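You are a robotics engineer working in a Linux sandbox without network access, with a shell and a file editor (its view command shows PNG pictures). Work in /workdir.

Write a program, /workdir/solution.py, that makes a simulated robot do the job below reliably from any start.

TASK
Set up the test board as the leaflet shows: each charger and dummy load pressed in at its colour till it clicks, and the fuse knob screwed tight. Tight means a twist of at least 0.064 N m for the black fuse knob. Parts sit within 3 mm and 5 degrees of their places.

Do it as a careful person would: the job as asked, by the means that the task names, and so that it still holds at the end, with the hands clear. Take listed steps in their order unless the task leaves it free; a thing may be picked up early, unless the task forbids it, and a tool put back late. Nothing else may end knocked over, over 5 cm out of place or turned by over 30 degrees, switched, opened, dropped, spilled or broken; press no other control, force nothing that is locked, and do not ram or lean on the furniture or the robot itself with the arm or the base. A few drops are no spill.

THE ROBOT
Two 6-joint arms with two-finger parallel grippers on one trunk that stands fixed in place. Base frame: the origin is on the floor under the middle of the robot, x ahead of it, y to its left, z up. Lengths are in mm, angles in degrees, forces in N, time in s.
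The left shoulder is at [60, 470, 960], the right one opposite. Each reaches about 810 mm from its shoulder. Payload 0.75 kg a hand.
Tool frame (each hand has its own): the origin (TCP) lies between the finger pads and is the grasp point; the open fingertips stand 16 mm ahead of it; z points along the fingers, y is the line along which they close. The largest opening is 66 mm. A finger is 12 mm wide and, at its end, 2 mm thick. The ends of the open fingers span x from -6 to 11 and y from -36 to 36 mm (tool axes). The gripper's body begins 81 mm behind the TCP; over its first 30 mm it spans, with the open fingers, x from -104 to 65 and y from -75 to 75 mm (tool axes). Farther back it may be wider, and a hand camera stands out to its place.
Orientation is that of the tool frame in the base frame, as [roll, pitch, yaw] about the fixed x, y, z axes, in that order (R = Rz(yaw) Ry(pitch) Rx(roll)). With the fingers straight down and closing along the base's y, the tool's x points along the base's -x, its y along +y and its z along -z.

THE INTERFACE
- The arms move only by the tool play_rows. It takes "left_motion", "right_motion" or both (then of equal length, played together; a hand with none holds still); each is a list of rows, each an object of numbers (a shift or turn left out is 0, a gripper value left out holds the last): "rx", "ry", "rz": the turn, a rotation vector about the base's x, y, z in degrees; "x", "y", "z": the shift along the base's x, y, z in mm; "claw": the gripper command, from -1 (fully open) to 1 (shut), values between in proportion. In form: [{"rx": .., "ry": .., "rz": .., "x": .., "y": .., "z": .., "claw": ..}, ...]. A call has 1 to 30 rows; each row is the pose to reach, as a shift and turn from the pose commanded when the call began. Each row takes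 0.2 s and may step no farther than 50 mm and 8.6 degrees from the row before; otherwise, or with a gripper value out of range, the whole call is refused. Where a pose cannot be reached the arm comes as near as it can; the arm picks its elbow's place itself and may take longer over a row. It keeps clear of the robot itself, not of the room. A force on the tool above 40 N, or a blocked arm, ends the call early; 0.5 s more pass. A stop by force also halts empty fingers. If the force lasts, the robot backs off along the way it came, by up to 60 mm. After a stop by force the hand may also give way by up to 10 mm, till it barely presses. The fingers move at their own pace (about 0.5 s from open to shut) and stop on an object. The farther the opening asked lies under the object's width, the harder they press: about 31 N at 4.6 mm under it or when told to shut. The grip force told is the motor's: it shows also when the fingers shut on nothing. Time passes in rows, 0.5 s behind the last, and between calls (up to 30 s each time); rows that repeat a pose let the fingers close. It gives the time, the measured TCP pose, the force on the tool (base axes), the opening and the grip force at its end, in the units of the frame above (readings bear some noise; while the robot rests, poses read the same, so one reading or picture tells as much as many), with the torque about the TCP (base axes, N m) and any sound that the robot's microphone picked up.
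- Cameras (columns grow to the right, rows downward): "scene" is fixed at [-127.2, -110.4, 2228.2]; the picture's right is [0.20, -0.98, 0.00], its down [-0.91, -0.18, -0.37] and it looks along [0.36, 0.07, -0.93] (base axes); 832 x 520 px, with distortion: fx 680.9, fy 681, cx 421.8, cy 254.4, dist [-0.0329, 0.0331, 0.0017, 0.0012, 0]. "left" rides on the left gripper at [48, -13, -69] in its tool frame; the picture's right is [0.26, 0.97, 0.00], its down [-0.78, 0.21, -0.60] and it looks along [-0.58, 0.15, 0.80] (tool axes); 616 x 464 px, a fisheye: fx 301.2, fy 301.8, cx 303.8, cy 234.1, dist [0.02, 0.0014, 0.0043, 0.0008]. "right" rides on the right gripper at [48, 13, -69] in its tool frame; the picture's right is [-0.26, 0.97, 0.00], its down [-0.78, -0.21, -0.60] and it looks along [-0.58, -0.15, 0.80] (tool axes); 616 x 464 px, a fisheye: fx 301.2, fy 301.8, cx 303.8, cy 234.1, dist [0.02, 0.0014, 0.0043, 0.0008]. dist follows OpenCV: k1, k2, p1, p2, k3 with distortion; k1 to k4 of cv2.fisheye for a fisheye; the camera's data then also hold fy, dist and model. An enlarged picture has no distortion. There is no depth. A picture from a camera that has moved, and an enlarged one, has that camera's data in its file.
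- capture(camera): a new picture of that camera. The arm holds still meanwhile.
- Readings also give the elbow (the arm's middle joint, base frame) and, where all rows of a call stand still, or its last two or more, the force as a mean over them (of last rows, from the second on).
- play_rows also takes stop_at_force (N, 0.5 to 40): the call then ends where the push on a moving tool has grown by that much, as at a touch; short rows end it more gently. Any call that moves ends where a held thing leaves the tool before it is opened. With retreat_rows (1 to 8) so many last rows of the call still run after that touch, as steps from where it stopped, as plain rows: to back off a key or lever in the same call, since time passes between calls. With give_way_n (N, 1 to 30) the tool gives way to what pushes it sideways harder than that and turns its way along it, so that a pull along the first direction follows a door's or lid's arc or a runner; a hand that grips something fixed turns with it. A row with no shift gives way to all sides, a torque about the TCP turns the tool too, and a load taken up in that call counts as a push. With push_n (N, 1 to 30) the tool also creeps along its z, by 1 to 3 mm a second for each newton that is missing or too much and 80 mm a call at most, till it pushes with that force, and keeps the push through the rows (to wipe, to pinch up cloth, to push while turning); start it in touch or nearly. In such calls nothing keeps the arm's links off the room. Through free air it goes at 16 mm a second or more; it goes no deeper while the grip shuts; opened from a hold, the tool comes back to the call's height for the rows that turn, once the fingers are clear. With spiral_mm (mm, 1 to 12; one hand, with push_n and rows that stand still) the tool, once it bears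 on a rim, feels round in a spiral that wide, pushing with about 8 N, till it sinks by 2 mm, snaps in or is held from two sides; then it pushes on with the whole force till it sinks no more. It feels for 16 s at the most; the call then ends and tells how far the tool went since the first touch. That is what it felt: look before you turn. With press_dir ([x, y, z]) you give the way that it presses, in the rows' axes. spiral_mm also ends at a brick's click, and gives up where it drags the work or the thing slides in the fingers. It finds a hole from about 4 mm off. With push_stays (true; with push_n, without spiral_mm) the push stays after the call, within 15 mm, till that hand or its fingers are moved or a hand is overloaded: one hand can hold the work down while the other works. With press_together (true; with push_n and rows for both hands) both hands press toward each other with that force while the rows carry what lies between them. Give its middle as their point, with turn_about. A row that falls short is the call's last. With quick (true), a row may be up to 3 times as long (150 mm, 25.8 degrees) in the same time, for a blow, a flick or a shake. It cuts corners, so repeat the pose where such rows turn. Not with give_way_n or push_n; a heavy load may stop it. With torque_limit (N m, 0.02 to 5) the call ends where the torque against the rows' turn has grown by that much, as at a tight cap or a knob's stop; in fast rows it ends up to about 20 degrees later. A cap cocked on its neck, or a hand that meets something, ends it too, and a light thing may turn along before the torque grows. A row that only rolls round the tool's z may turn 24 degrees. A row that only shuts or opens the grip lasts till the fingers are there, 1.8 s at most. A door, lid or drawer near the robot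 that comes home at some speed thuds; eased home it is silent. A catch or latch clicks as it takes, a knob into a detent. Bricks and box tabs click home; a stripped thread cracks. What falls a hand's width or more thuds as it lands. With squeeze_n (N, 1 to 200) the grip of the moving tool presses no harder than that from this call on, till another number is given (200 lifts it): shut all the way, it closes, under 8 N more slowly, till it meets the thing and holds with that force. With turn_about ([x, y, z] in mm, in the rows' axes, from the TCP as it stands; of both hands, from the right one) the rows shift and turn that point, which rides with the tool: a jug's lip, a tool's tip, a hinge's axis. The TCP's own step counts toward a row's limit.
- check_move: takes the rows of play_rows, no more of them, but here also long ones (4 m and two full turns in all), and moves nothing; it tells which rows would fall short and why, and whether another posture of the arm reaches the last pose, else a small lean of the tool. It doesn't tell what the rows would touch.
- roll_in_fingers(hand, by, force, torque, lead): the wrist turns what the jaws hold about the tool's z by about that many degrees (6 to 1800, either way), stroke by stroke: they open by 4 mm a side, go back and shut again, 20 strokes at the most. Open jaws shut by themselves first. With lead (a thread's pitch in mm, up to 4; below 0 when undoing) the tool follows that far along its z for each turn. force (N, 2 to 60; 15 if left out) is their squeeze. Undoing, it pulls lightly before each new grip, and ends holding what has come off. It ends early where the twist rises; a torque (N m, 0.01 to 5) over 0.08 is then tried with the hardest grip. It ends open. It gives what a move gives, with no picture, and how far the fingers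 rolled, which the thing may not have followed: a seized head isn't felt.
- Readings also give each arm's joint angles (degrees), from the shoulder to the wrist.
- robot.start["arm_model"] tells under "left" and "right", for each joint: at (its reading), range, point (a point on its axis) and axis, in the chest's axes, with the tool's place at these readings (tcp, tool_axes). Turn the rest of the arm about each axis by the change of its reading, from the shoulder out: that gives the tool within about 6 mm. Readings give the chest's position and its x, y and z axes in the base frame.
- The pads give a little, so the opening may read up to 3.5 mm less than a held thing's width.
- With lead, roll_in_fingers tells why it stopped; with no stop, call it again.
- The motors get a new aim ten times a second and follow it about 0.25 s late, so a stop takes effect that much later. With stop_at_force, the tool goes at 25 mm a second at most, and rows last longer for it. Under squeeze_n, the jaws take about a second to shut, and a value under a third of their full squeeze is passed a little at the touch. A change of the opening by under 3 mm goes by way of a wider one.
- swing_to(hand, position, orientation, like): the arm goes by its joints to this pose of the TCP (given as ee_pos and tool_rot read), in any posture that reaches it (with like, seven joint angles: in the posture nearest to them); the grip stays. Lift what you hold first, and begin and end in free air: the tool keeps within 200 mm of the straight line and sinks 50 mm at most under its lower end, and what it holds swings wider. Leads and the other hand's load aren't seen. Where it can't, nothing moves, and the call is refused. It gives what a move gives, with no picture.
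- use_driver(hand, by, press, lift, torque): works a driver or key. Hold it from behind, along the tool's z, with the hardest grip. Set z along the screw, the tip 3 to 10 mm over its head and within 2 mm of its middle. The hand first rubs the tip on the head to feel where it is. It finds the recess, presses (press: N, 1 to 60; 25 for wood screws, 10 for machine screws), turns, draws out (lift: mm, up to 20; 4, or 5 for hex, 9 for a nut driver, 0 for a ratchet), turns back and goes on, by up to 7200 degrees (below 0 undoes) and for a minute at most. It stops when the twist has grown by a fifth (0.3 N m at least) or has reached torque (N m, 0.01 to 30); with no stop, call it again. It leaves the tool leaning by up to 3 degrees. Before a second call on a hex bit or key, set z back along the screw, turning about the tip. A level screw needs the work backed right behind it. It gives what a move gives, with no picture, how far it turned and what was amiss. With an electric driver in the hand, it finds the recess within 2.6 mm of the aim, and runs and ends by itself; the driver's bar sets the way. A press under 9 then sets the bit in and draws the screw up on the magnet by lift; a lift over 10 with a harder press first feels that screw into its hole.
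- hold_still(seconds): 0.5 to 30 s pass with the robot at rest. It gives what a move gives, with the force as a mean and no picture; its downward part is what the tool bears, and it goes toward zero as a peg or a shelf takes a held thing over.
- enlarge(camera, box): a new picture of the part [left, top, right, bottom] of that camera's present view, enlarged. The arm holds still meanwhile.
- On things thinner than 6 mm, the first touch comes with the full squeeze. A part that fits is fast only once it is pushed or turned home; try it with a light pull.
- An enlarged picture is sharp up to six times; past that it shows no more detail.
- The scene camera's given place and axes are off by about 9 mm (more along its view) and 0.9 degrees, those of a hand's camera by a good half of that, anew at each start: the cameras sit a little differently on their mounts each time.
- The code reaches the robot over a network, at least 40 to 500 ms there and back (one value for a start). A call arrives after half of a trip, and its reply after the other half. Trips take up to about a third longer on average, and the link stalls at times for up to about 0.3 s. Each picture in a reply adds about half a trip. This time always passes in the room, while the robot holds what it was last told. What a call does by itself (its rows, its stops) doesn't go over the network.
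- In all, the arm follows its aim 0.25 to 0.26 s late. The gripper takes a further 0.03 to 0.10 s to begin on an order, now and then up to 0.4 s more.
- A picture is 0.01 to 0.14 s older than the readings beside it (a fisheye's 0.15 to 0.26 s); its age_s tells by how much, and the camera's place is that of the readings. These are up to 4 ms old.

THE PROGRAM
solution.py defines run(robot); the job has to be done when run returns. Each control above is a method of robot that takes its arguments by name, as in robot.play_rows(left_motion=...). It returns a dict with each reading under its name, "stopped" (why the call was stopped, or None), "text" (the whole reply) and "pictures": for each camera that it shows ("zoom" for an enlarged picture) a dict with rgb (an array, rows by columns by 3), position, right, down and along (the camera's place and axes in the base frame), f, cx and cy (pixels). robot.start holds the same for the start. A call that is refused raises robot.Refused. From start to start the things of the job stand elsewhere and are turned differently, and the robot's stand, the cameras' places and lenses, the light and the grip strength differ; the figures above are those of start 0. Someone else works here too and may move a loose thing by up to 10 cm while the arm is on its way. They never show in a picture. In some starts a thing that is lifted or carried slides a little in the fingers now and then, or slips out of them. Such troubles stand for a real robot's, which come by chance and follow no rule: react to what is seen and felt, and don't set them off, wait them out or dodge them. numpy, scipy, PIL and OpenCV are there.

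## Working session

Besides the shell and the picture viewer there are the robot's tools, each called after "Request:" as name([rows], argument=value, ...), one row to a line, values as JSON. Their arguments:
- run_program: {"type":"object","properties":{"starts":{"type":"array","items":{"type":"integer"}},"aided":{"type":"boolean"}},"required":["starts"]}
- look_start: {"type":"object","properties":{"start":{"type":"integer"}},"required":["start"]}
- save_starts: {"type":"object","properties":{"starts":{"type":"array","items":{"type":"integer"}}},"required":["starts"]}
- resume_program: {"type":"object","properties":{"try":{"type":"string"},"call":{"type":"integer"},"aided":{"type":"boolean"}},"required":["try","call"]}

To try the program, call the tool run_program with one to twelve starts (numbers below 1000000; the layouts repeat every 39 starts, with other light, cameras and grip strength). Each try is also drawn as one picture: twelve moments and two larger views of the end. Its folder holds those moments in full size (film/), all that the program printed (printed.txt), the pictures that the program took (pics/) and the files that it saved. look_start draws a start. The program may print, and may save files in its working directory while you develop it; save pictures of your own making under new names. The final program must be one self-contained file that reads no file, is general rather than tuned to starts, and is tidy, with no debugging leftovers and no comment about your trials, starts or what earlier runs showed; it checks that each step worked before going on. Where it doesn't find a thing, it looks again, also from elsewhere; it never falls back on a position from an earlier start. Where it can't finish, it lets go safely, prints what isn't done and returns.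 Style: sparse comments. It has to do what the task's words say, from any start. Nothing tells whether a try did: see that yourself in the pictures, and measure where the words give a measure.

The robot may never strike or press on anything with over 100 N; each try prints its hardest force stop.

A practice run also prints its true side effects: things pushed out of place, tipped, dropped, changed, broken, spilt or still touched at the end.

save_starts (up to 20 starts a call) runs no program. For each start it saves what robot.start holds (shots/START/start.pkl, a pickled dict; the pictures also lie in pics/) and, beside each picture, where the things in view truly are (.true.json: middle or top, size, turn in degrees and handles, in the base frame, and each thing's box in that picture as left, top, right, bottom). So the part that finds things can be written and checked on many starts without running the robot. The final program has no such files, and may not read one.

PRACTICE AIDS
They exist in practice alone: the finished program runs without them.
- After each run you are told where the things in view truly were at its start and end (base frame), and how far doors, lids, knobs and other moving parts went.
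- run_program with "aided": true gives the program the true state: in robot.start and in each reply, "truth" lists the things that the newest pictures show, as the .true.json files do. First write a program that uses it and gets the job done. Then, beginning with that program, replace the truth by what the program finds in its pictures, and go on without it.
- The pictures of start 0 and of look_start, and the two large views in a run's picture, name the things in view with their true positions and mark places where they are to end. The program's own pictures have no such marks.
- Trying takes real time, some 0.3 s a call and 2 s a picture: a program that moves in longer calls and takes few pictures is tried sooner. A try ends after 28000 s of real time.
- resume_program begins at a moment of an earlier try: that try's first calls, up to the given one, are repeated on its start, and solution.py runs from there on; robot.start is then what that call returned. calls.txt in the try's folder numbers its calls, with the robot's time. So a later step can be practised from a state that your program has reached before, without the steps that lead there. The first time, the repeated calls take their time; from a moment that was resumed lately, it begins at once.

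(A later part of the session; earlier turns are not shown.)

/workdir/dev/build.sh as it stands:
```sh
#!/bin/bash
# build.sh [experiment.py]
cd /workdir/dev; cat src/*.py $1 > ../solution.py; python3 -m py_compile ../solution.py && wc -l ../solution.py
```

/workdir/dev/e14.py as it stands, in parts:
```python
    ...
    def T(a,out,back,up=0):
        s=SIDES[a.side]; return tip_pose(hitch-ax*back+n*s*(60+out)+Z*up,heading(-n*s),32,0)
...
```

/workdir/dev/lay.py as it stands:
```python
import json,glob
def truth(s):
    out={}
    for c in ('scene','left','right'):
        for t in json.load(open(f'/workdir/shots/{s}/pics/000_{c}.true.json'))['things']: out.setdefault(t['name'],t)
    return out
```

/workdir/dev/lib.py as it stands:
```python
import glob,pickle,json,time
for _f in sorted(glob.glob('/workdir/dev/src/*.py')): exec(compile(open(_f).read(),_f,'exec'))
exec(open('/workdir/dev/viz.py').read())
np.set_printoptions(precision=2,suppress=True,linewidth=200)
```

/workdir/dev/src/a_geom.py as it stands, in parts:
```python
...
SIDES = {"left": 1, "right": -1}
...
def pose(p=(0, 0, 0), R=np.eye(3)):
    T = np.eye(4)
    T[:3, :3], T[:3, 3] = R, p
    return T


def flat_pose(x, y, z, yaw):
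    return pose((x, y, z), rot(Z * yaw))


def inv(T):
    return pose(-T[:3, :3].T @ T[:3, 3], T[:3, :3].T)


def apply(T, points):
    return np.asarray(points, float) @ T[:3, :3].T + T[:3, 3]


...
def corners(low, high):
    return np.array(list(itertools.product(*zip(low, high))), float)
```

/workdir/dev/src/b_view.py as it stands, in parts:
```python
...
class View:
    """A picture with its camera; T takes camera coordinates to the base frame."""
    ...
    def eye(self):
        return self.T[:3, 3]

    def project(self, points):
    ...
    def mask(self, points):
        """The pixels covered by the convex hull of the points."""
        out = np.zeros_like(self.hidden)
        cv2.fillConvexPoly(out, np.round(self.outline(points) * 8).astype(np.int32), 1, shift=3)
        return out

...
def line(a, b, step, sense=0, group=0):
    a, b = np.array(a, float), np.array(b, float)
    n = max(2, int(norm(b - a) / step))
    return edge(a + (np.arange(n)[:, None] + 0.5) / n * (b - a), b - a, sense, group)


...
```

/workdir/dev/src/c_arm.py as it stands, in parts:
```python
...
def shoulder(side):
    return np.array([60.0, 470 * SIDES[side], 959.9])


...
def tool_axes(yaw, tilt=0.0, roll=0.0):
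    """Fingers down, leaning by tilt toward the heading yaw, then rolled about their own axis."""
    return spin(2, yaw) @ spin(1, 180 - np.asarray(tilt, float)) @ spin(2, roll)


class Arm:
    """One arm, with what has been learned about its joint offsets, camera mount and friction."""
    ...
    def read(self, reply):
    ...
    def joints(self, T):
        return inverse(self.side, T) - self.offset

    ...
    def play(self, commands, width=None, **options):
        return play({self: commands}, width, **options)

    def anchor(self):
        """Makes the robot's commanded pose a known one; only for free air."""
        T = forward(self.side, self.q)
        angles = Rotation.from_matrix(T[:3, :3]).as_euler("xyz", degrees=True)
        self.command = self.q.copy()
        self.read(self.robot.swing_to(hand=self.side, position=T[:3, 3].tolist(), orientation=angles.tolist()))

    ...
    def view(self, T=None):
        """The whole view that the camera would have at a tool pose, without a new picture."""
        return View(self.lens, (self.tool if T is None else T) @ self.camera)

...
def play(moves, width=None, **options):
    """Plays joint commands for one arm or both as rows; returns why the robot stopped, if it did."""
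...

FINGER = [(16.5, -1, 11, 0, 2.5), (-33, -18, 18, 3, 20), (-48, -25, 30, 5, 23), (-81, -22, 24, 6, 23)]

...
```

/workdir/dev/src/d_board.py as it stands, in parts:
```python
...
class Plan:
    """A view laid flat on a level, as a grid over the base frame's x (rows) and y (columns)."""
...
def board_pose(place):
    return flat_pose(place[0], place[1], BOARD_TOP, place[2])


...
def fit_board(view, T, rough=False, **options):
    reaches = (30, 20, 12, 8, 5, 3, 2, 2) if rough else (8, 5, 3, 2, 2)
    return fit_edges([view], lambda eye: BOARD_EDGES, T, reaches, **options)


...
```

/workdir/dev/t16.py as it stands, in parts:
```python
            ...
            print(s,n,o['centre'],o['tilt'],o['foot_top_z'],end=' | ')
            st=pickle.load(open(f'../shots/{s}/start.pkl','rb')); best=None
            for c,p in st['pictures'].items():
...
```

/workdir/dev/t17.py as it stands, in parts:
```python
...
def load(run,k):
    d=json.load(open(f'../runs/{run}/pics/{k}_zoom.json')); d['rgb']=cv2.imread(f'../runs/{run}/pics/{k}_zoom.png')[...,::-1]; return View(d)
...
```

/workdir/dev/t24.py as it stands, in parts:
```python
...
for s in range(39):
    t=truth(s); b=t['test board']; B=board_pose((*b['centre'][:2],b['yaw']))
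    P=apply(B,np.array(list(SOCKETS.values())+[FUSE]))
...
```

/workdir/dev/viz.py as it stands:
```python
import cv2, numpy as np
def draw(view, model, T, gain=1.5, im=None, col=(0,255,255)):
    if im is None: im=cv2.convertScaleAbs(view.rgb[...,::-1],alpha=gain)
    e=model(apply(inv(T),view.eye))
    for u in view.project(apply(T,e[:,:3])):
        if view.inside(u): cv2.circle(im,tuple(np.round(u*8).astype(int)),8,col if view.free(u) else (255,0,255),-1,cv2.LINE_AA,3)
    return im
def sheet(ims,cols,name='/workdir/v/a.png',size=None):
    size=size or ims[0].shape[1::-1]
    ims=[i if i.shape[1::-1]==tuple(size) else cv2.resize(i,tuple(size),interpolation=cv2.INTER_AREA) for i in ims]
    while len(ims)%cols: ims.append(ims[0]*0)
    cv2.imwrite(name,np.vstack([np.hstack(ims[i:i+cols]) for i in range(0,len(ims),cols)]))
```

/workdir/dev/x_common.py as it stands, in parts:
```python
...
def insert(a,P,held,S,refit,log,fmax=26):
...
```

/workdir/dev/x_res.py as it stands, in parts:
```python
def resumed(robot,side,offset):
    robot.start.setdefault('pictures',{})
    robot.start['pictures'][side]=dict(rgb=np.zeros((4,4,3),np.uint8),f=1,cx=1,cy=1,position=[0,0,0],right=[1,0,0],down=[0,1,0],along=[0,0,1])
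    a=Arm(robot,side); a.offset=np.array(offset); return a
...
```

```bash
cd /workdir/dev
cat > t25.py <<'E'
import numpy as np
from scipy.optimize import minimize
C=np.array([(a*190,b*55.) for a in(-1,1) for b in(-1,1)])
def twist(p,d):
    # minimise dissipation subject to unit velocity of p along d
    def vel(x,P): return x[:2]+x[2]/200*np.stack([-P[...,1],P[...,0]],-1)
    r=minimize(lambda x:5*np.sqrt((vel(x,C)**2).sum(1)+1e-6).sum(),[0,0,0.1],constraints=dict(type='eq',fun=lambda x:vel(x,p)@d-1),tol=1e-12)
    return r.fun,vel(r.x,p),r.x
for p in ((-165,-55),(-165,0),(-80,-55),(0,-55)):
  for phi in (-20,0,10,20,27,35,45,55,65,75):
    d=np.array([-np.sin(np.radians(phi)),np.cos(np.radians(phi))]); F,v,x=twist(np.array(p,float),d)
    print(p,phi,'F %.1f'%F,'pull %.1f lat %.1f'%(-F*d[0],F*d[1]),'centre adv/lat %.2f'%(-x[0]/v[1]),'centre lat %.2f'%(x[1]/v[1]),'deg/100mm %.1f'%np.degrees(x[2]/200/v[1]*100),'hitch adv %.2f'%(-v[0]/v[1]))
E
python3 t25.py
```

```text
(-165, -55) -20 F 13.3 pull -4.5 lat 12.5 centre adv/lat -0.15 centre lat 0.54 deg/100mm -16.1 hitch adv 0.00
(-165, -55) 0 F 12.3 pull 0.0 lat 12.3 centre adv/lat 0.00 centre lat 0.55 deg/100mm -15.5 hitch adv 0.15
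(-165, -55) 10 F 12.0 pull 2.1 lat 11.8 centre adv/lat 0.15 centre lat 0.54 deg/100mm -16.1 hitch adv 0.31
(-165, -55) 20 F 11.9 pull 4.1 lat 11.2 centre adv/lat 0.15 centre lat 0.54 deg/100mm -16.1 hitch adv 0.31
(-165, -55) 27 F 12.1 pull 5.5 lat 10.8 centre adv/lat 0.15 centre lat 0.54 deg/100mm -16.1 hitch adv 0.31
(-165, -55) 35 F 12.5 pull 7.2 lat 10.3 centre adv/lat 0.16 centre lat 0.54 deg/100mm -16.1 hitch adv 0.31
(-165, -55) 45 F 13.5 pull 9.5 lat 9.5 centre adv/lat 0.16 centre lat 0.54 deg/100mm -16.1 hitch adv 0.31
(-165, -55) 55 F 15.0 pull 12.3 lat 8.6 centre adv/lat 0.27 centre lat 0.53 deg/100mm -16.4 hitch adv 0.43
(-165, -55) 65 F 16.5 pull 15.0 lat 7.0 centre adv/lat 0.65 centre lat 0.49 deg/100mm -17.7 hitch adv 0.82
(-165, -55) 75 F 17.8 pull 17.2 lat 4.6 centre adv/lat 1.22 centre lat 0.42 deg/100mm -20.3 hitch adv 1.41
(-165, 0) -20 F 12.6 pull -4.3 lat 11.8 centre adv/lat -0.15 centre lat 0.54 deg/100mm -16.1 hitch adv -0.15
(-165, 0) 0 F 12.3 pull 0.0 lat 12.3 centre adv/lat 0.00 centre lat 0.55 deg/100mm -15.5 hitch adv 0.00
(-165, 0) 10 F 12.3 pull 2.1 lat 12.1 centre adv/lat 0.15 centre lat 0.54 deg/100mm -16.1 hitch adv 0.15
(-165, 0) 20 F 12.6 pull 4.3 lat 11.8 centre adv/lat 0.15 centre lat 0.54 deg/100mm -16.1 hitch adv 0.15
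(-165, 0) 27 F 13.0 pull 5.9 lat 11.6 centre adv/lat 0.15 centre lat 0.54 deg/100mm -16.1 hitch adv 0.15
(-165, 0) 35 F 13.7 pull 7.9 lat 11.3 centre adv/lat 0.16 centre lat 0.54 deg/100mm -16.1 hitch adv 0.16
(-165, 0) 45 F 15.3 pull 10.8 lat 10.8 centre adv/lat 0.16 centre lat 0.54 deg/100mm -16.1 hitch adv 0.16
(-165, 0) 55 F 17.2 pull 14.1 lat 9.8 centre adv/lat 0.49 centre lat 0.55 deg/100mm -15.6 hitch adv 0.49
(-165, 0) 65 F 18.6 pull 16.8 lat 7.8 centre adv/lat 1.02 centre lat 0.56 deg/100mm -15.2 hitch adv 1.02
(-165, 0) 75 F 19.5 pull 18.8 lat 5.0 centre adv/lat 2.01 centre lat 0.57 deg/100mm -15.0 hitch adv 2.01
(-80, -55) -20 F 17.4 pull -5.9 lat 16.3 centre adv/lat -0.18 centre lat 0.74 deg/100mm -18.9 hitch adv 0.00
(-80, -55) 0 F 15.9 pull 0.0 lat 15.9 centre adv/lat 0.00 centre lat 0.74 deg/100mm -18.4 hitch adv 0.18
(-80, -55) 10 F 15.4 pull 2.7 lat 15.2 centre adv/lat 0.12 centre lat 0.73 deg/100mm -19.4 hitch adv 0.31
(-80, -55) 20 F 15.2 pull 5.2 lat 14.3 centre adv/lat 0.20 centre lat 0.70 deg/100mm -21.2 hitch adv 0.41
(-80, -55) 27 F 15.2 pull 6.9 lat 13.6 centre adv/lat 0.20 centre lat 0.70 deg/100mm -21.2 hitch adv 0.41
(-80, -55) 35 F 15.6 pull 8.9 lat 12.8 centre adv/lat 0.20 centre lat 0.70 deg/100mm -21.2 hitch adv 0.41
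(-80, -55) 45 F 16.5 pull 11.6 lat 11.6 centre adv/lat 0.28 centre lat 0.71 deg/100mm -20.6 hitch adv 0.48
(-80, -55) 55 F 17.3 pull 14.2 lat 10.0 centre adv/lat 0.67 centre lat 0.72 deg/100mm -19.9 hitch adv 0.86
(-80, -55) 65 F 18.0 pull 16.3 lat 7.6 centre adv/lat 1.18 centre lat 0.70 deg/100mm -21.4 hitch adv 1.38
(-80, -55) 75 F 18.6 pull 17.9 lat 4.8 centre adv/lat 2.04 centre lat 0.63 deg/100mm -26.2 hitch adv 2.29
(0, -55) -20 F 19.5 pull -6.7 lat 18.4 centre adv/lat -0.30 centre lat 1.00 deg/100mm 14.5 hitch adv -0.44
(0, -55) 0 F 20.0 pull 0.0 lat 20.0 centre adv/lat 0.00 centre lat 1.00 deg/100mm 0.0 hitch adv 0.00
(0, -55) 10 F 19.8 pull 3.4 lat 19.5 centre adv/lat 0.16 centre lat 1.00 deg/100mm -11.3 hitch adv 0.26
(0, -55) 20 F 19.5 pull 6.7 lat 18.4 centre adv/lat 0.30 centre lat 1.00 deg/100mm -14.5 hitch adv 0.44
(0, -55) 27 F 19.4 pull 8.8 lat 17.3 centre adv/lat 0.42 centre lat 1.00 deg/100mm -15.2 hitch adv 0.56
(0, -55) 35 F 19.3 pull 11.1 lat 15.8 centre adv/lat 0.59 centre lat 1.00 deg/100mm -15.1 hitch adv 0.73
(0, -55) 45 F 19.3 pull 13.6 lat 13.6 centre adv/lat 0.87 centre lat 1.00 deg/100mm -15.3 hitch adv 1.02
(0, -55) 55 F 19.2 pull 15.8 lat 11.0 centre adv/lat 1.28 centre lat 1.00 deg/100mm -16.7 hitch adv 1.44
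(0, -55) 65 F 19.2 pull 17.4 lat 8.1 centre adv/lat 1.96 centre lat 1.00 deg/100mm -20.7 hitch adv 2.16
(0, -55) 75 F 19.2 pull 18.6 lat 5.0 centre adv/lat 3.45 centre lat 1.00 deg/100mm -31.9 hitch adv 3.75
```

```bash
cd /workdir/dev; cat > t26.py <<'E'
exec(open('lib.py').read()); exec(open('lay.py').read())
ims=[]
for s in (0,1,2,4,7,10,20,26):
    st=pickle.load(open(f'../shots/{s}/start.pkl','rb')); v=View(st['pictures']['scene'])
    t=truth(s); b=t['test board']; B=board_pose((*b['centre'][:2],b['yaw']))
    f=fit_board(v,B,True,sigma=(40,40,10,.7,.7,10)); v.T=B@inv(f.T)@v.T
    p=Plan(v,750,(0,-800),(1100,900),3.5); im=cv2.convertScaleAbs(p.rgb[::-1,::-1,::-1],alpha=130/np.median(p.rgb[...,0]))
    for x in range(100,1100,100): cv2.line(im,(0,int((1100-x)/3.5)),(im.shape[1],int((1100-x)/3.5)),(0,0,255) if x==200 else (255,255,255),1) if x in(200,500,800) else None
    for y in (-500,0,500): cv2.line(im,(int((900-y)/3.5),0),(int((900-y)/3.5),im.shape[0]),(255,255,255),1)
    cv2.putText(im,str(s),(5,20),0,.7,(0,255,255),2); ims.append(im); print(s,v.eye.round())
sheet(ims,3)
E
python3 t26.py
```

```text
0 [-137. -114. 2236.]
1 [ 299.    1. 1914.]
2 [ 125. -236. 1903.]
4 [ 278. -106. 1889.]
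7 [ 179.  180. 1898.]
10 [ 108. -531. 1740.]
20 [ 255. -144. 1923.]
26 [ 374. -248. 1844.]
```

View /workdir/v/a.png

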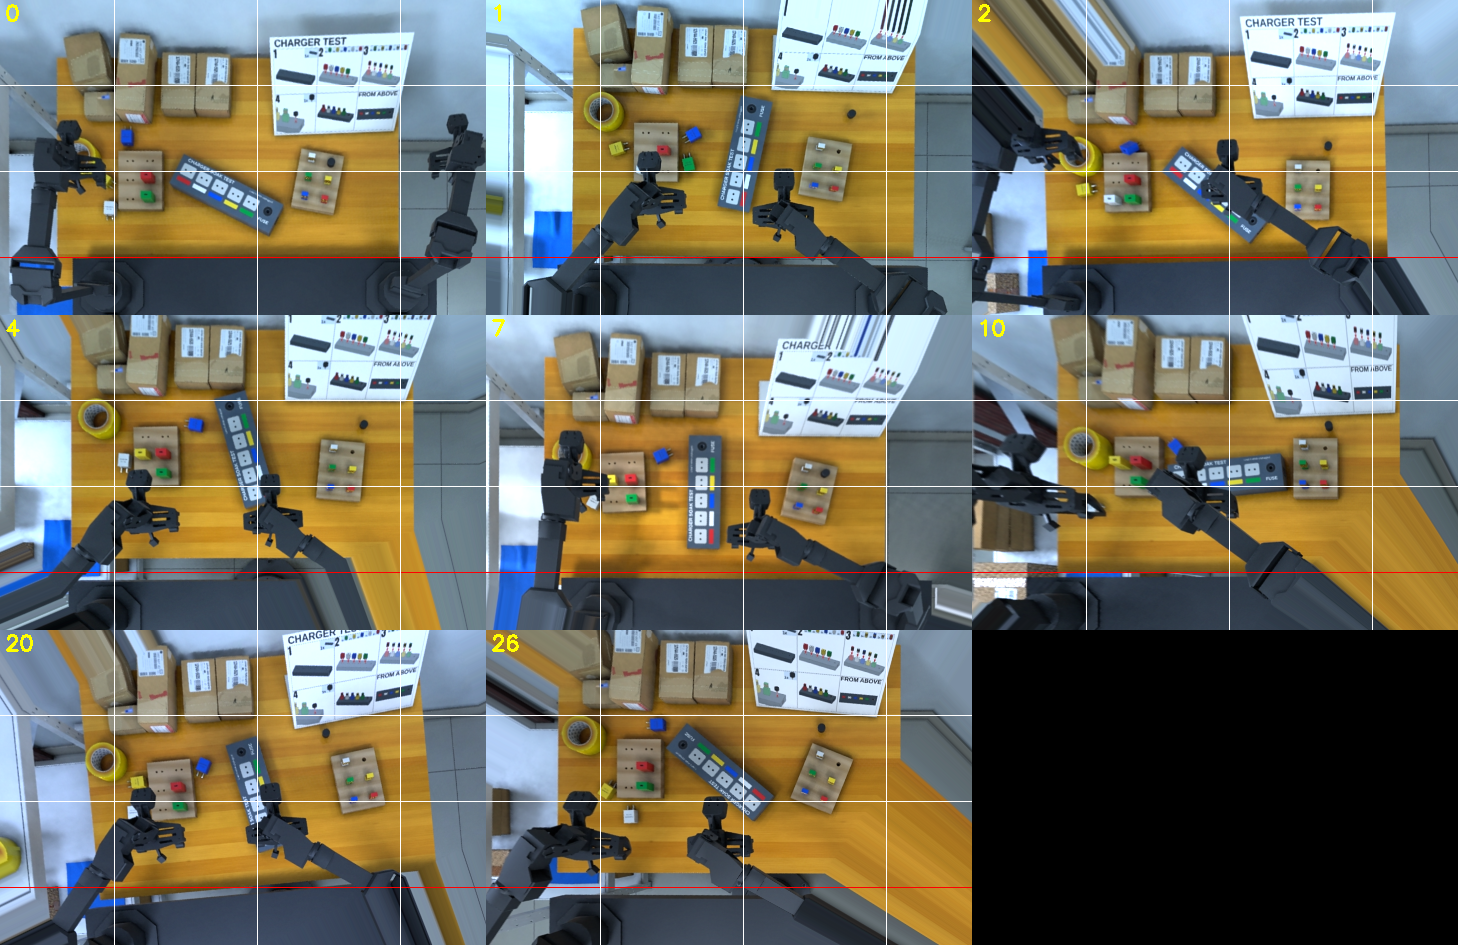

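```bash
cd /workdir/dev
cat > t27.py <<'E'
exec(open('lib.py').read()); exec(open('lay.py').read())
P=[]
for s in range(40):
    st=pickle.load(open(f'../shots/{s}/start.pkl','rb')); P.append(st['left_ee_pos']+st['right_ee_pos'])
    for n,t in truth(s).items():
        if 'tilt' in t and t['tilt'] not in(0,90) or ('knob' in n and t['tilt']): print(s,n,t['centre'],t['yaw'],t['tilt'],t['foot_top_z'])
P=np.array(P); print(P.min(0),P.max(0))
print(sorted({n for s in range(40) for n in truth(s)}))
print([(s,truth(s)['packing tape roll']['centre']) for s in range(39) if 'packing tape roll' in truth(s)])
t=truth(0); L=t['load block'] if 'load block' in t else dict(centre=[458,-212,763],yaw=-101)
for n in t:
    if 'load' in n or 'knob' in n: print(n,apply(inv(flat_pose(*L['centre'],L['yaw'])),t[n]['centre']))
E
python3 t27.py | sed 's/\.0\b//g'
```

```text
2 blue charger [582, 329, 772] -115 56 [739, 805]
15 black fuse knob [729, -360, 763] 65 90 [745, 781]
21 black fuse knob [711, -283, 763] -93 90 [747, 779]
38 black fuse knob [710, -252, 763] 53 90 [747, 778]
[ 270.2  104.7 1002.7  270.9 -689.2  967.1] [ 455.8  450.4 1107.2  402.7   12.5 1076.7]
['black fuse knob', 'blue charger', 'blue dummy load', 'charger block', 'free end of the full spare tape roll', 'full spare tape roll', 'green charger', 'green dummy load', 'load block', 'packing tape roll', 'red charger', 'red dummy load', 'small flat box lid', 'test board', 'white charger', 'white dummy load', 'yellow charger', 'yellow dummy load']
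[(0, [535, 604, 774]), (2, [550, 503, 774]), (3, [680, 507, 774]), (7, [595, 590, 774]), (8, [551, 586, 774]), (19, [564, 567, 774]), (22, [619, 508, 774]), (27, [585, 536, 774]), (30, [678, 476, 774]), (37, [637, 553, 774])]
red dummy load [ 35.14 -65.5   29.  ]
white dummy load [-34.16  65.69  29.  ]
blue dummy load [-32.92 -66.5   29.  ]
yellow dummy load [34.52  0.6  29.  ]
green dummy load [-33.54  -0.41  29.  ]
black fuse knob [33.9  66.69 12.  ]
```

```bash
cd /workdir/dev; python3 - <<'E'
s=open('src/c_arm.py').read()
i=s.index('FINGER = [')
s=s[:i]+'''# Sections of a finger (z, then the extent in x and in y) and boxes around the rest of the hand, in the tool's frame.
FINGER = np.array([(16.5, -1, 11, 0, 2.5), (-33, -18, 18, 3, 20), (-48, -26, 30, 5, 27), (-81, -25, 26, 6, 29)])
HAND_BOXES = [((-26, -79, -104), (26, 79, -77)), ((36, -28, -94), (70, 28, -62)), ((-109, -26, -151), (-30, 26, -104)),
              ((-40, -45, -170), (45, 45, -104)), ((-38, -38, -240), (38, 38, -170))]


def finger_hulls(width):
    return [np.array([(x, sign * (width / 2 + y), z) for z, *extent in pair for x in extent[:2] for y in extent[2:]])
            for sign in (-1, 1) for pair in zip(FINGER, FINGER[1:])]


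def shell(low, high, step):
    """Points on the surface of a box."""
    points = np.array(list(itertools.product(*(np.linspace(a, b, int(np.ceil((b - a) / step)) + 1) for a, b in zip(low, high)))))
    return points[np.any(np.isclose(points, low) | np.isclose(points, high), 1)]


def finger_points():
    points = []
    for z in np.r_[16.5:-20:-4, -26:-82:-7.5]:
        x0, x1, y0, y1 = (np.interp(-z, -FINGER[:, 0], column) for column in FINGER.T[1:])
        points.append(np.c_[shell((x0, y0), (x1, y1), 6 if z > -20 else 13), :] if False else
                      np.insert(shell((x0, y0), (x1, y1), 6 if z > -20 else 13), 2, z, 1))
    return np.vstack(points)


FINGER_POINTS = finger_points()
BODY_POINTS = np.vstack([shell(low, high, 18 if high[2] > -80 else 28) for low, high in HAND_BOXES])


def hand_points(width):
    finger = FINGER_POINTS + Y * width / 2
    return np.vstack([finger, finger * (1, -1, 1), BODY_POINTS])
'''
s=s.replace('''        points.append(np.c_[shell((x0, y0), (x1, y1), 6 if z > -20 else 13), :] if False else
                      np.insert(shell((x0, y0), (x1, y1), 6 if z > -20 else 13), 2, z, 1))
''','''        points.append(np.insert(shell((x0, y0), (x1, y1), 6 if z > -20 else 13), 2, z, 1))
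''')
open('src/c_arm.py','w').write(s)
E
cat > e15.py <<'E'
def run(robot):
    arms=[Arm(robot,s) for s in SIDES]
    for a in arms: a.anchor()
    park={a:a.joints(pose(shoulder(a.side)+(17,-189*SIDES[a.side],40),tool_axes(-85*SIDES[a.side]))) for a in arms}
    play({a:[park[a]] for a in arms}); 
    if max(np.abs(a.q-park[a]).max() for a in arms)>3: print([(a.q,park[a]) for a in arms],arms[0].reply['stopped'])
    whole=View(robot.start['pictures']['scene'])
    for lo,hi in (((220,-500),(800,680)),((330,130),(700,600)),((330,-450),(760,-130))):
        robot.enlarge(camera='scene',box=wide_box(whole,corners((*lo,750),(*hi,780))))
def wide_box(view,points):
    p=np.clip(view.project(points),0,view.size); half=(np.ptp(p,axis=0)/view.size).max()*view.size/2
    m=np.clip((p.min(0)+p.max(0))/2,half,view.size-half); return [int(v) for v in np.r_[np.ceil(m-half),m+half]]
E
./build.sh "x_common.py e15.py"; python3 -c "
exec(open('lib.py').read()); print(FINGER_POINTS.shape,BODY_POINTS.shape)"
```

```text
934 ../solution.py
(212, 3) (318, 3)
```

Request:
run_program(starts=[40,41,42,43,44,45,46,47,49,52,54,60])

```text
start 40: the program ran to its end; ended at 8 s after 6 calls; force stops 0; side effects: none; picture: runs/020_start40/film.png
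truly, at the start (base frame, mm): test board middle [552.0, -6.0, 772.0], turned -12.0 degrees; red charger middle [560.0, 266.0, 788.0], turned -90.0 degrees; red dummy load middle [436.0, -306.0, 792.0], turned -99.0 degrees; white charger middle [494.0, 334.0, 788.0], turned -90.0 degrees; white dummy load middle [577.0, -261.0, 792.0], turned -99.0 degrees; blue charger middle [619.0, 180.0, 762.0], turned 29.0 degrees; blue dummy load middle [447.0, -239.0, 792.0], turned -99.0 degrees; yellow charger middle [576.0, 428.0, 762.0], turned -162.0 degrees; yellow dummy load middle [501.0, -317.0, 792.0], turned -99.0 degrees; green charger middle [529.0, 190.0, 762.0], turned -77.0 degrees; green dummy load middle [512.0, -250.0, 792.0], turned -99.0 degrees; black fuse knob middle [694.0, -369.0, 768.0], turned -166.0 degrees; load block middle [506.0, -284.0, 763.0], turned -99.0 degrees; charger block middle [560.0, 300.0, 763.0], turned -90.0 degrees
truly, at the end (base frame, mm): test board middle [552.0, -6.0, 772.0], turned -12.0 degrees; red charger middle [560.0, 266.0, 788.0], turned -90.0 degrees; red dummy load middle [436.0, -306.0, 792.0], turned -99.0 degrees; white charger middle [494.0, 334.0, 788.0], turned -90.0 degrees; white dummy load middle [577.0, -261.0, 792.0], turned -99.0 degrees; blue charger middle [619.0, 180.0, 762.0], turned 29.0 degrees; blue dummy load middle [447.0, -239.0, 792.0], turned -99.0 degrees; yellow charger middle [576.0, 428.0, 762.0], turned -162.0 degrees; yellow dummy load middle [501.0, -317.0, 792.0], turned -99.0 degrees; green charger middle [529.0, 190.0, 762.0], turned -77.0 degrees; green dummy load middle [512.0, -250.0, 792.0], turned -99.0 degrees; black fuse knob middle [694.0, -369.0, 768.0], turned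 -166.0 degrees

start 41: the program ran to its end; ended at 7 s after 6 calls; force stops 0; side effects: none; picture: runs/020_start41/film.png
truly, at the start (base frame, mm): test board middle [405.0, 38.0, 772.0], turned -131.0 degrees; red charger middle [460.0, 316.0, 788.0], turned -90.0 degrees; red dummy load middle [352.0, -306.0, 792.0], turned -92.0 degrees; white charger middle [394.0, 384.0, 788.0], turned -90.0 degrees; white dummy load middle [486.0, -243.0, 792.0], turned -92.0 degrees; blue charger middle [583.0, 329.0, 772.0], turned -115.0 degrees; blue dummy load middle [354.0, -238.0, 792.0], turned -92.0 degrees; yellow charger middle [442.0, 491.0, 762.0], turned 8.0 degrees; yellow dummy load middle [417.0, -308.0, 792.0], turned -92.0 degrees; green charger middle [394.0, 316.0, 788.0], turned -90.0 degrees; green dummy load middle [420.0, -240.0, 792.0], turned -92.0 degrees; black fuse knob middle [565.0, -347.0, 769.0], turned 133.0 degrees; load block middle [419.0, -274.0, 763.0], turned -92.0 degrees; charger block middle [460.0, 350.0, 763.0], turned -90.0 degrees; packing tape roll middle [550.0, 503.0, 774.0], turned -88.0 degrees
truly, at the end (base frame, mm): test board middle [405.0, 38.0, 772.0], turned -131.0 degrees; red charger middle [460.0, 316.0, 788.0], turned -90.0 degrees; red dummy load middle [352.0, -306.0, 792.0], turned -92.0 degrees; white charger middle [394.0, 384.0, 788.0], turned -90.0 degrees; white dummy load middle [486.0, -243.0, 792.0], turned -92.0 degrees; blue charger middle [583.0, 329.0, 772.0], turned -115.0 degrees; blue dummy load middle [354.0, -238.0, 792.0], turned -92.0 degrees; yellow charger middle [442.0, 491.0, 762.0], turned 8.0 degrees; yellow dummy load middle [417.0, -308.0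, 792.0], turned -92.0 degrees; green charger middle [394.0, 316.0, 788.0], turned -90.0 degrees; green dummy load middle [420.0, -240.0, 792.0], turned -92.0 degrees; black fuse knob middle [565.0, -347.0, 769.0], turned 133.0 degrees; load block middle [419.0, -274.0, 763.0], turned -92.0 degrees

start 42: the program ran to its end; ended at 6 s after 6 calls; force stops 0; side effects: none; picture: runs/020_start42/film.png
truly, at the start (base frame, mm): test board middle [524.0, 17.0, 772.0], turned 157.0 degrees; red charger middle [560.0, 266.0, 788.0], turned -90.0 degrees; red dummy load middle [446.0, -387.0, 792.0], turned -82.0 degrees; white charger middle [478.0, 405.0, 762.0], turned -94.0 degrees; white dummy load middle [568.0, -302.0, 792.0], turned -82.0 degrees; blue charger middle [710.0, 217.0, 762.0], turned -15.0 degrees; blue dummy load middle [437.0, -320.0, 792.0], turned -82.0 degrees; yellow charger middle [562.0, 401.0, 762.0], turned -74.0 degrees; yellow dummy load middle [512.0, -378.0, 792.0], turned -82.0 degrees; green charger middle [395.0, 222.0, 762.0], turned -106.0 degrees; green dummy load middle [502.0, -311.0, 792.0], turned -82.0 degrees; black fuse knob middle [703.0, -239.0, 769.0], turned 119.0 degrees; load block middle [507.0, -344.0, 763.0], turned -82.0 degrees; charger block middle [560.0, 300.0, 763.0], turned -90.0 degrees
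truly, at the end (base frame, mm): test board middle [524.0, 17.0, 772.0], turned 157.0 degrees; red charger middle [560.0, 266.0, 788.0], turned -90.0 degrees; red dummy load middle [446.0, -387.0, 792.0], turned -82.0 degrees; white charger middle [478.0, 405.0, 762.0], turned -94.0 degrees; white dummy load middle [568.0, -302.0, 792.0], turned -82.0 degrees; blue charger middle [710.0, 217.0, 762.0], turned -15.0 degrees; blue dummy load middle [437.0, -320.0, 792.0], turned -82.0 degrees; yellow charger middle [562.0, 401.0, 762.0], turned -74.0 degrees; yellow dummy load middle [512.0, -378.0, 792.0], turned -82.0 degrees; green charger middle [395.0, 222.0, 762.0], turned -106.0 degrees; green dummy load middle [502.0, -311.0, 792.0], turned -82.0 degrees; black fuse knob middle [703.0, -239.0, 769.0], turned 119.0 degrees

start 43: the program ran to its end; ended at 5 s after 6 calls; force stops 0; side effects: none; picture: runs/020_start43/film.png
truly, at the start (base frame, mm): test board middle [618.0, 36.0, 772.0], turned 16.0 degrees; red charger middle [601.0, 309.0, 788.0], turned -89.0 degrees; red dummy load middle [481.0, -318.0, 792.0], turned -95.0 degrees; white charger middle [579.0, 455.0, 762.0], turned 85.0 degrees; white dummy load middle [619.0, -262.0, 792.0], turned -95.0 degrees; blue charger middle [712.0, 218.0, 762.0], turned 169.0 degrees; blue dummy load middle [487.0, -250.0, 792.0], turned -95.0 degrees; yellow charger middle [600.0, 377.0, 788.0], turned -89.0 degrees; yellow dummy load middle [547.0, -324.0, 792.0], turned -95.0 degrees; green charger middle [535.0, 307.0, 788.0], turned -89.0 degrees; green dummy load middle [553.0, -256.0, 792.0], turned -95.0 degrees; black fuse knob middle [705.0, -369.0, 769.0],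 turned 167.0 degrees; load block middle [550.0, -290.0, 763.0], turned -95.0 degrees; charger block middle [601.0, 343.0, 763.0], turned -89.0 degrees
truly, at the end (base frame, mm): test board middle [618.0, 36.0, 772.0], turned 16.0 degrees; red charger middle [601.0, 309.0, 788.0], turned -89.0 degrees; red dummy load middle [481.0, -318.0, 792.0], turned -95.0 degrees; white charger middle [579.0, 455.0, 762.0], turned 85.0 degrees; white dummy load middle [619.0, -262.0, 792.0], turned -95.0 degrees; blue charger middle [712.0, 218.0, 762.0], turned 169.0 degrees; blue dummy load middle [487.0, -250.0, 792.0], turned -95.0 degrees; yellow charger middle [600.0, 377.0, 788.0], turned -89.0 degrees; yellow dummy load middle [547.0, -324.0, 792.0], turned -95.0 degrees; green charger middle [535.0, 307.0, 788.0], turned -89.0 degrees; green dummy load middle [553.0, -256.0, 792.0], turned -95.0 degrees; black fuse knob middle [705.0, -369.0, 769.0], turned 167.0 degrees

start 44: the program ran to its end; ended at 6 s after 6 calls; force stops 0; side effects: none; picture: runs/020_start44/film.png
truly, at the start (base frame, mm): test board middle [511.0, 68.0, 772.0], turned -173.0 degrees; red charger middle [514.0, 220.0, 768.0], turned 62.0 degrees; red dummy load middle [422.0, -290.0, 792.0], turned -77.0 degrees; white charger middle [419.0, 497.0, 762.0], turned 0.0 degrees; white dummy load middle [536.0, -194.0, 792.0], turned -77.0 degrees; blue charger middle [633.0, 229.0, 762.0], turned -128.0 degrees; blue dummy load middle [407.0, -224.0, 792.0], turned -77.0 degrees; yellow charger middle [561.0, 460.0, 762.0], turned 172.0 degrees; yellow dummy load middle [487.0, -275.0, 792.0], turned -77.0 degrees; green charger middle [446.0, 236.0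, 762.0], turned -6.0 degrees; green dummy load middle [472.0, -209.0, 792.0], turned -77.0 degrees; black fuse knob middle [653.0, -290.0, 769.0], turned -142.0 degrees; charger block middle [510.0, 350.0, 763.0], turned -90.0 degrees; load block middle [479.0, -242.0, 763.0], turned -77.0 degrees; free end of the full spare tape roll middle [324.0, 739.0, 984.0], turned to 0.0 degrees (shut -10.0, open 178.0); packing tape roll middle [630.0, 546.0, 774.0], turned -100.0 degrees
truly, at the end (base frame, mm): test board middle [511.0, 68.0, 772.0], turned -173.0 degrees; red charger middle [514.0, 220.0, 768.0], turned 62.0 degrees; red dummy load middle [422.0, -290.0, 792.0], turned -77.0 degrees; white charger middle [419.0, 497.0, 762.0], turned 0.0 degrees; white dummy load middle [536.0, -194.0, 792.0], turned -77.0 degrees; blue charger middle [633.0, 229.0, 762.0], turned -128.0 degrees; blue dummy load middle [407.0, -224.0, 792.0], turned -77.0 degrees; yellow charger middle [561.0, 460.0, 762.0], turned 172.0 degrees; yellow dummy load middle [487.0, -275.0, 792.0], turned -77.0 degrees; green charger middle [446.0, 236.0, 762.0], turned -6.0 degrees; green dummy load middle [472.0, -209.0, 792.0], turned -77.0 degrees; black fuse knob middle [653.0, -290.0, 769.0], turned -142.0 degrees
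truly, parts that move: free end of the full spare tape roll turns from -10 (shut) to 178 (open) degrees: 0 at the start, 0 to 0 on the way, 0 at the end

start 45: the program crashed; ended at 2 s after 3 calls; force stops 0; side effects: none; picture: runs/020_start45/film.png
truly, at the start (base frame, mm): test board middle [534.0, -16.0, 772.0], turned -160.0 degrees; red charger middle [560.0, 266.0, 788.0], turned -90.0 degrees; red dummy load middle [499.0, -266.0, 792.0], turned -121.0 degrees; white charger middle [500.0, 402.0, 762.0], turned -53.0 degrees; white dummy load middle [647.0, -276.0, 792.0], turned -121.0 degrees; blue charger middle [710.0, 305.0, 762.0], turned 25.0 degrees; blue dummy load middle [534.0, -208.0, 792.0], turned -121.0 degrees; yellow charger middle [560.0, 334.0, 788.0], turned -90.0 degrees; yellow dummy load middle [555.0, -300.0, 792.0], turned -121.0 degrees; green charger middle [494.0, 266.0, 788.0], turned -90.0 degrees; green dummy load middle [590.0, -242.0, 792.0], turned -121.0 degrees; black fuse knob middle [612.0, -334.0, 775.0], turned -121.0 degrees; charger block middle [560.0, 300.0, 763.0], turned -90.0 degrees
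truly, at the end (base frame, mm): test board middle [534.0, -16.0, 772.0], turned -160.0 degrees; red charger middle [560.0, 266.0, 788.0], turned -90.0 degrees; red dummy load middle [499.0, -266.0, 792.0], turned -121.0 degrees; white charger middle [500.0, 402.0, 762.0], turned -53.0 degrees; white dummy load middle [647.0, -276.0, 792.0], turned -121.0 degrees; blue charger middle [710.0, 305.0, 762.0], turned 25.0 degrees; blue dummy load middle [534.0, -208.0, 792.0], turned -121.0 degrees; yellow charger middle [560.0, 334.0, 788.0], turned -90.0 degrees; yellow dummy load middle [555.0, -300.0, 792.0], turned -121.0 degrees; green charger middle [494.0, 266.0, 788.0], turned -90.0 degrees; green dummy load middle [590.0, -242.0, 792.0], turned -121.0 degrees; black fuse knob middle [612.0, -334.0, 775.0], turned -121.0 degrees; charger block middle [560.0, 300.0, 763.0], turned -90.0 degrees
Traceback (most recent call last):
  File "solution.py", line 927, in run
    play({a:[park[a]] for a in arms});
    ~~~~^^^^^^^^^^^^^^^^^^^^^^^^^^^^^
  File "solution.py", line 503, in play
    reply = arms[0].robot.play_rows(**motions, **options)
Refused: row 1 steps farther than a row can; nothing moved

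start 46: the program ran to its end; ended at 7 s after 6 calls; force stops 0; side effects: none; picture: runs/020_start46/film.png
truly, at the start (base frame, mm): test board middle [470.0, 137.0, 772.0], turned -1.0 degrees; red charger middle [508.0, 382.0, 788.0], turned -87.0 degrees; red dummy load middle [409.0, -245.0, 792.0], turned -103.0 degrees; white charger middle [449.0, 513.0, 762.0], turned -117.0 degrees; white dummy load middle [553.0, -207.0, 792.0], turned -103.0 degrees; blue charger middle [605.0, 279.0, 762.0], turned -155.0 degrees; blue dummy load middle [424.0, -178.0, 792.0], turned -103.0 degrees; yellow charger middle [504.0, 450.0, 788.0], turned -87.0 degrees; yellow dummy load middle [473.0, -259.0, 792.0], turned -103.0 degrees; green charger middle [442.0, 379.0, 788.0], turned -87.0 degrees; green dummy load middle [488.0, -193.0, 792.0], turned -103.0 degrees; black fuse knob middle [538.0, -274.0, 775.0], turned -103.0 degrees; charger block middle [506.0, 416.0, 763.0], turned -87.0 degrees; load block middle [481.0, -226.0, 763.0], turned -103.0 degrees; free end of the full spare tape roll middle [324.0, 789.0, 984.0], turned to 0.0 degrees (shut -10.0, open 178.0)
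truly, at the end (base frame, mm): test board middle [470.0, 137.0, 772.0], turned -1.0 degrees; red charger middle [508.0, 382.0, 788.0], turned -87.0 degrees; red dummy load middle [409.0, -245.0, 792.0], turned -103.0 degrees; white charger middle [449.0, 513.0, 762.0], turned -117.0 degrees; white dummy load middle [553.0, -207.0, 792.0], turned -103.0 degrees; blue charger middle [605.0, 279.0, 762.0], turned -155.0 degrees; blue dummy load middle [424.0, -178.0, 792.0], turned -103.0 degrees; yellow charger middle [504.0, 450.0, 788.0], turned -87.0 degrees; yellow dummy load middle [473.0, -259.0, 792.0], turned -103.0 degrees; green charger middle [442.0, 379.0, 788.0], turned -87.0 degrees; green dummy load middle [488.0, -193.0, 792.0], turned -103.0 degrees; black fuse knob middle [538.0, -274.0, 775.0], turned -103.0 degrees
truly, parts that move: free end of the full spare tape roll turns from -10 (shut) to 178 (open) degrees: 0 at the start, 0 to 0 on the way, 0 at the end

start 47: the program ran to its end; ended at 7 s after 6 calls; force stops 0; side effects: none; picture: runs/020_start47/film.png
truly, at the start (base frame, mm): test board middle [414.0, 79.0, 772.0], turned -28.0 degrees; red charger middle [459.0, 267.0, 762.0], turned 154.0 degrees; red dummy load middle [341.0, -231.0, 792.0], turned -94.0 degrees; white charger middle [394.0, 434.0, 788.0], turned -90.0 degrees; white dummy load middle [477.0, -172.0, 792.0], turned -94.0 degrees; blue charger middle [601.0, 363.0, 762.0], turned 23.0 degrees; blue dummy load middle [345.0, -163.0, 792.0], turned -94.0 degrees; yellow charger middle [374.0, 541.0, 762.0], turned 42.0 degrees; yellow dummy load middle [407.0, -236.0, 792.0], turned -94.0 degrees; green charger middle [394.0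, 366.0, 788.0], turned -90.0 degrees; green dummy load middle [411.0, -168.0, 792.0], turned -94.0 degrees; black fuse knob middle [586.0, -128.0, 769.0], turned 18.0 degrees; charger block middle [460.0, 400.0, 763.0], turned -90.0 degrees; load block middle [409.0, -202.0, 763.0], turned -94.0 degrees; packing tape roll middle [551.0, 586.0, 774.0], turned -87.0 degrees
truly, at the end (base frame, mm): test board middle [414.0, 79.0, 772.0], turned -28.0 degrees; red charger middle [459.0, 267.0, 762.0], turned 154.0 degrees; red dummy load middle [341.0, -231.0, 792.0], turned -94.0 degrees; white charger middle [394.0, 434.0, 788.0], turned -90.0 degrees; white dummy load middle [477.0, -172.0, 792.0], turned -94.0 degrees; blue charger middle [601.0, 363.0, 762.0], turned 23.0 degrees; blue dummy load middle [345.0, -163.0, 792.0], turned -94.0 degrees; yellow charger middle [374.0, 541.0, 762.0], turned 42.0 degrees; yellow dummy load middle [407.0, -236.0, 792.0], turned -94.0 degrees; green charger middle [394.0, 366.0, 788.0], turned -90.0 degrees; green dummy load middle [411.0, -168.0, 792.0], turned -94.0 degrees; black fuse knob middle [586.0, -128.0, 769.0], turned 18.0 degrees; load block middle [409.0, -202.0, 763.0], turned -94.0 degrees

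start 49: the program ran to its end; ended at 5 s after 6 calls; force stops 0; side effects: none; picture: runs/020_start49/film.png
truly, at the start (base frame, mm): test board middle [520.0, -13.0, 772.0], turned -84.0 degrees; red charger middle [560.0, 266.0, 788.0], turned -90.0 degrees; red dummy load middle [489.0, -343.0, 792.0], turned -90.0 degrees; white charger middle [423.0, 453.0, 762.0], turned 165.0 degrees; white dummy load middle [621.0, -275.0, 792.0], turned -90.0 degrees; blue charger middle [635.0, 175.0, 762.0], turned 131.0 degrees; blue dummy load middle [489.0, -275.0, 792.0], turned -90.0 degrees; yellow charger middle [560.0, 334.0, 788.0], turned -90.0 degrees; yellow dummy load middle [555.0, -343.0, 792.0], turned -90.0 degrees; green charger middle [494.0, 266.0, 788.0], turned -90.0 degrees; green dummy load middle [555.0, -275.0, 792.0], turned -90.0 degrees; black fuse knob middle [695.0, -356.0, 769.0], turned 133.0 degrees; load block middle [555.0, -309.0, 763.0], turned -90.0 degrees; charger block middle [560.0, 300.0, 763.0], turned -90.0 degrees
truly, at the end (base frame, mm): test board middle [520.0, -13.0, 772.0], turned -84.0 degrees; red charger middle [560.0, 266.0, 788.0], turned -90.0 degrees; red dummy load middle [489.0, -343.0, 792.0], turned -90.0 degrees; white charger middle [423.0, 453.0, 762.0], turned 165.0 degrees; white dummy load middle [621.0, -275.0, 792.0], turned -90.0 degrees; blue charger middle [635.0, 175.0, 762.0], turned 131.0 degrees; blue dummy load middle [489.0, -275.0, 792.0], turned -90.0 degrees; yellow charger middle [560.0, 334.0, 788.0], turned -90.0 degrees; yellow dummy load middle [555.0, -343.0, 792.0], turned -90.0 degrees; green charger middle [494.0, 266.0, 788.0], turned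 -90.0 degrees; green dummy load middle [555.0, -275.0, 792.0], turned -90.0 degrees; black fuse knob middle [695.0, -356.0, 769.0], turned 133.0 degrees

start 52: the program ran to its end; ended at 6 s after 6 calls; force stops 0; side effects: none; picture: runs/020_start52/film.png
truly, at the start (base frame, mm): test board middle [473.0, -2.0, 772.0], turned -70.0 degrees; red charger middle [510.0, 266.0, 788.0], turned -90.0 degrees; red dummy load middle [445.0, -391.0, 792.0], turned -79.0 degrees; white charger middle [433.0, 394.0, 762.0], turned 89.0 degrees; white dummy load middle [562.0, -299.0, 792.0], turned -79.0 degrees; blue charger middle [639.0, 307.0, 762.0], turned -1.0 degrees; blue dummy load middle [432.0, -324.0, 792.0], turned -79.0 degrees; yellow charger middle [474.0, 471.0, 762.0], turned -12.0 degrees; yellow dummy load middle [510.0, -378.0, 792.0], turned -79.0 degrees; green charger middle [444.0, 266.0, 788.0], turned -90.0 degrees; green dummy load middle [497.0, -312.0, 792.0], turned -79.0 degrees; black fuse knob middle [650.0, -318.0, 768.0], turned 93.0 degrees; charger block middle [510.0, 300.0, 763.0], turned -90.0 degrees; load block middle [503.0, -345.0, 763.0], turned -79.0 degrees
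truly, at the end (base frame, mm): test board middle [473.0, -2.0, 772.0], turned -70.0 degrees; red charger middle [510.0, 266.0, 788.0], turned -90.0 degrees; red dummy load middle [445.0, -391.0, 792.0], turned -79.0 degrees; white charger middle [433.0, 394.0, 762.0], turned 89.0 degrees; white dummy load middle [562.0, -299.0, 792.0], turned -79.0 degrees; blue charger middle [639.0, 307.0, 762.0], turned -1.0 degrees; blue dummy load middle [432.0, -324.0, 792.0], turned -79.0 degrees; yellow charger middle [474.0, 471.0, 762.0], turned -12.0 degrees; yellow dummy load middle [510.0, -378.0, 792.0], turned -79.0 degrees; green charger middle [444.0, 266.0, 788.0], turned -90.0 degrees; green dummy load middle [497.0, -312.0, 792.0], turned -79.0 degrees; black fuse knob middle [650.0, -318.0, 768.0], turned 93.0 degrees

start 54: the program ran to its end; ended at 6 s after 6 calls; force stops 0; side effects: none; picture: runs/020_start54/film.png
truly, at the start (base frame, mm): test board middle [547.0, 21.0, 772.0], turned 25.0 degrees; red charger middle [540.0, 148.0, 762.0], turned 135.0 degrees; red dummy load middle [478.0, -374.0, 792.0], turned -98.0 degrees; white charger middle [494.0, 451.0, 762.0], turned -89.0 degrees; white dummy load middle [618.0, -324.0, 792.0], turned -98.0 degrees; blue charger middle [707.0, 241.0, 762.0], turned 120.0 degrees; blue dummy load middle [487.0, -306.0, 792.0], turned -98.0 degrees; yellow charger middle [658.0, 403.0, 762.0], turned -100.0 degrees; yellow dummy load middle [544.0, -382.0, 792.0], turned -98.0 degrees; green charger middle [494.0, 266.0, 788.0], turned -90.0 degrees; green dummy load middle [552.0, -315.0, 792.0], turned -98.0 degrees; black fuse knob middle [729.0, -360.0, 763.0], turned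 65.0 degrees; charger block middle [560.0, 300.0, 763.0], turned -90.0 degrees; load block middle [548.0, -349.0, 763.0], turned -98.0 degrees; free end of the full spare tape roll middle [374.0, 689.0, 984.0], turned to 0.0 degrees (shut -10.0, open 178.0); packing tape roll middle [644.0, 509.0, 774.0], turned -96.0 degrees
truly, at the end (base frame, mm): test board middle [547.0, 21.0, 772.0], turned 25.0 degrees; red charger middle [540.0, 148.0, 762.0], turned 135.0 degrees; red dummy load middle [478.0, -374.0, 792.0], turned -98.0 degrees; white charger middle [494.0, 451.0, 762.0], turned -89.0 degrees; white dummy load middle [618.0, -324.0, 792.0], turned -98.0 degrees; blue charger middle [707.0, 241.0, 762.0], turned 120.0 degrees; blue dummy load middle [487.0, -306.0, 792.0], turned -98.0 degrees; yellow charger middle [658.0, 403.0, 762.0], turned -100.0 degrees; yellow dummy load middle [544.0, -382.0, 792.0], turned -98.0 degrees; green charger middle [494.0, 266.0, 788.0], turned -90.0 degrees; green dummy load middle [552.0, -315.0, 792.0], turned -98.0 degrees; black fuse knob middle [729.0, -360.0, 763.0], turned 65.0 degrees
truly, parts that move: free end of the full spare tape roll turns from -10 (shut) to 178 (open) degrees: 0 at the start, 0 to 0 on the way, 0 at the end

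start 60: the program ran to its end; ended at 5 s after 6 calls; force stops 0; side effects: none; picture: runs/020_start60/film.png
truly, at the start (base frame, mm): test board middle [568.0, 98.0, 772.0], turned 164.0 degrees; red charger middle [560.0, 266.0, 788.0], turned -90.0 degrees; red dummy load middle [505.0, -378.0, 792.0], turned -70.0 degrees; white charger middle [387.0, 404.0, 762.0], turned 117.0 degrees; white dummy load middle [606.0, -269.0, 792.0], turned -70.0 degrees; blue charger middle [626.0, 266.0, 788.0], turned -90.0 degrees; blue dummy load middle [482.0, -314.0, 792.0], turned -70.0 degrees; yellow charger middle [498.0, 453.0, 762.0], turned 128.0 degrees; yellow dummy load middle [567.0, -355.0, 792.0], turned -70.0 degrees; green charger middle [494.0, 266.0, 788.0], turned -90.0 degrees; green dummy load middle [544.0, -291.0, 792.0], turned -70.0 degrees; black fuse knob middle [711.0, -283.0, 763.0], turned -93.0 degrees; charger block middle [560.0, 300.0, 763.0], turned -90.0 degrees; load block middle [555.0, -323.0, 763.0], turned -70.0 degrees; free end of the full spare tape roll middle [374.0, 690.0, 984.0], turned to 0.0 degrees (shut -10.0, open 178.0)
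truly, at the end (base frame, mm): test board middle [568.0, 98.0, 772.0], turned 164.0 degrees; red charger middle [560.0, 266.0, 788.0], turned -90.0 degrees; red dummy load middle [505.0, -378.0, 792.0], turned -70.0 degrees; white charger middle [387.0, 404.0, 762.0], turned 117.0 degrees; white dummy load middle [606.0, -269.0, 792.0], turned -70.0 degrees; blue charger middle [626.0, 266.0, 788.0], turned -90.0 degrees; blue dummy load middle [482.0, -314.0, 792.0], turned -70.0 degrees; yellow charger middle [498.0, 453.0, 762.0], turned 128.0 degrees; yellow dummy load middle [567.0, -355.0, 792.0], turned -70.0 degrees; green charger middle [494.0, 266.0, 788.0], turned -90.0 degrees; green dummy load middle [544.0, -291.0, 792.0], turned -70.0 degrees; black fuse knob middle [711.0, -283.0, 763.0], turned -93.0 degrees
truly, parts that move: free end of the full spare tape roll turns from -10 (shut) to 178 (open) degrees: 0 at the start, 0 to 0 on the way, 0 at the end
```

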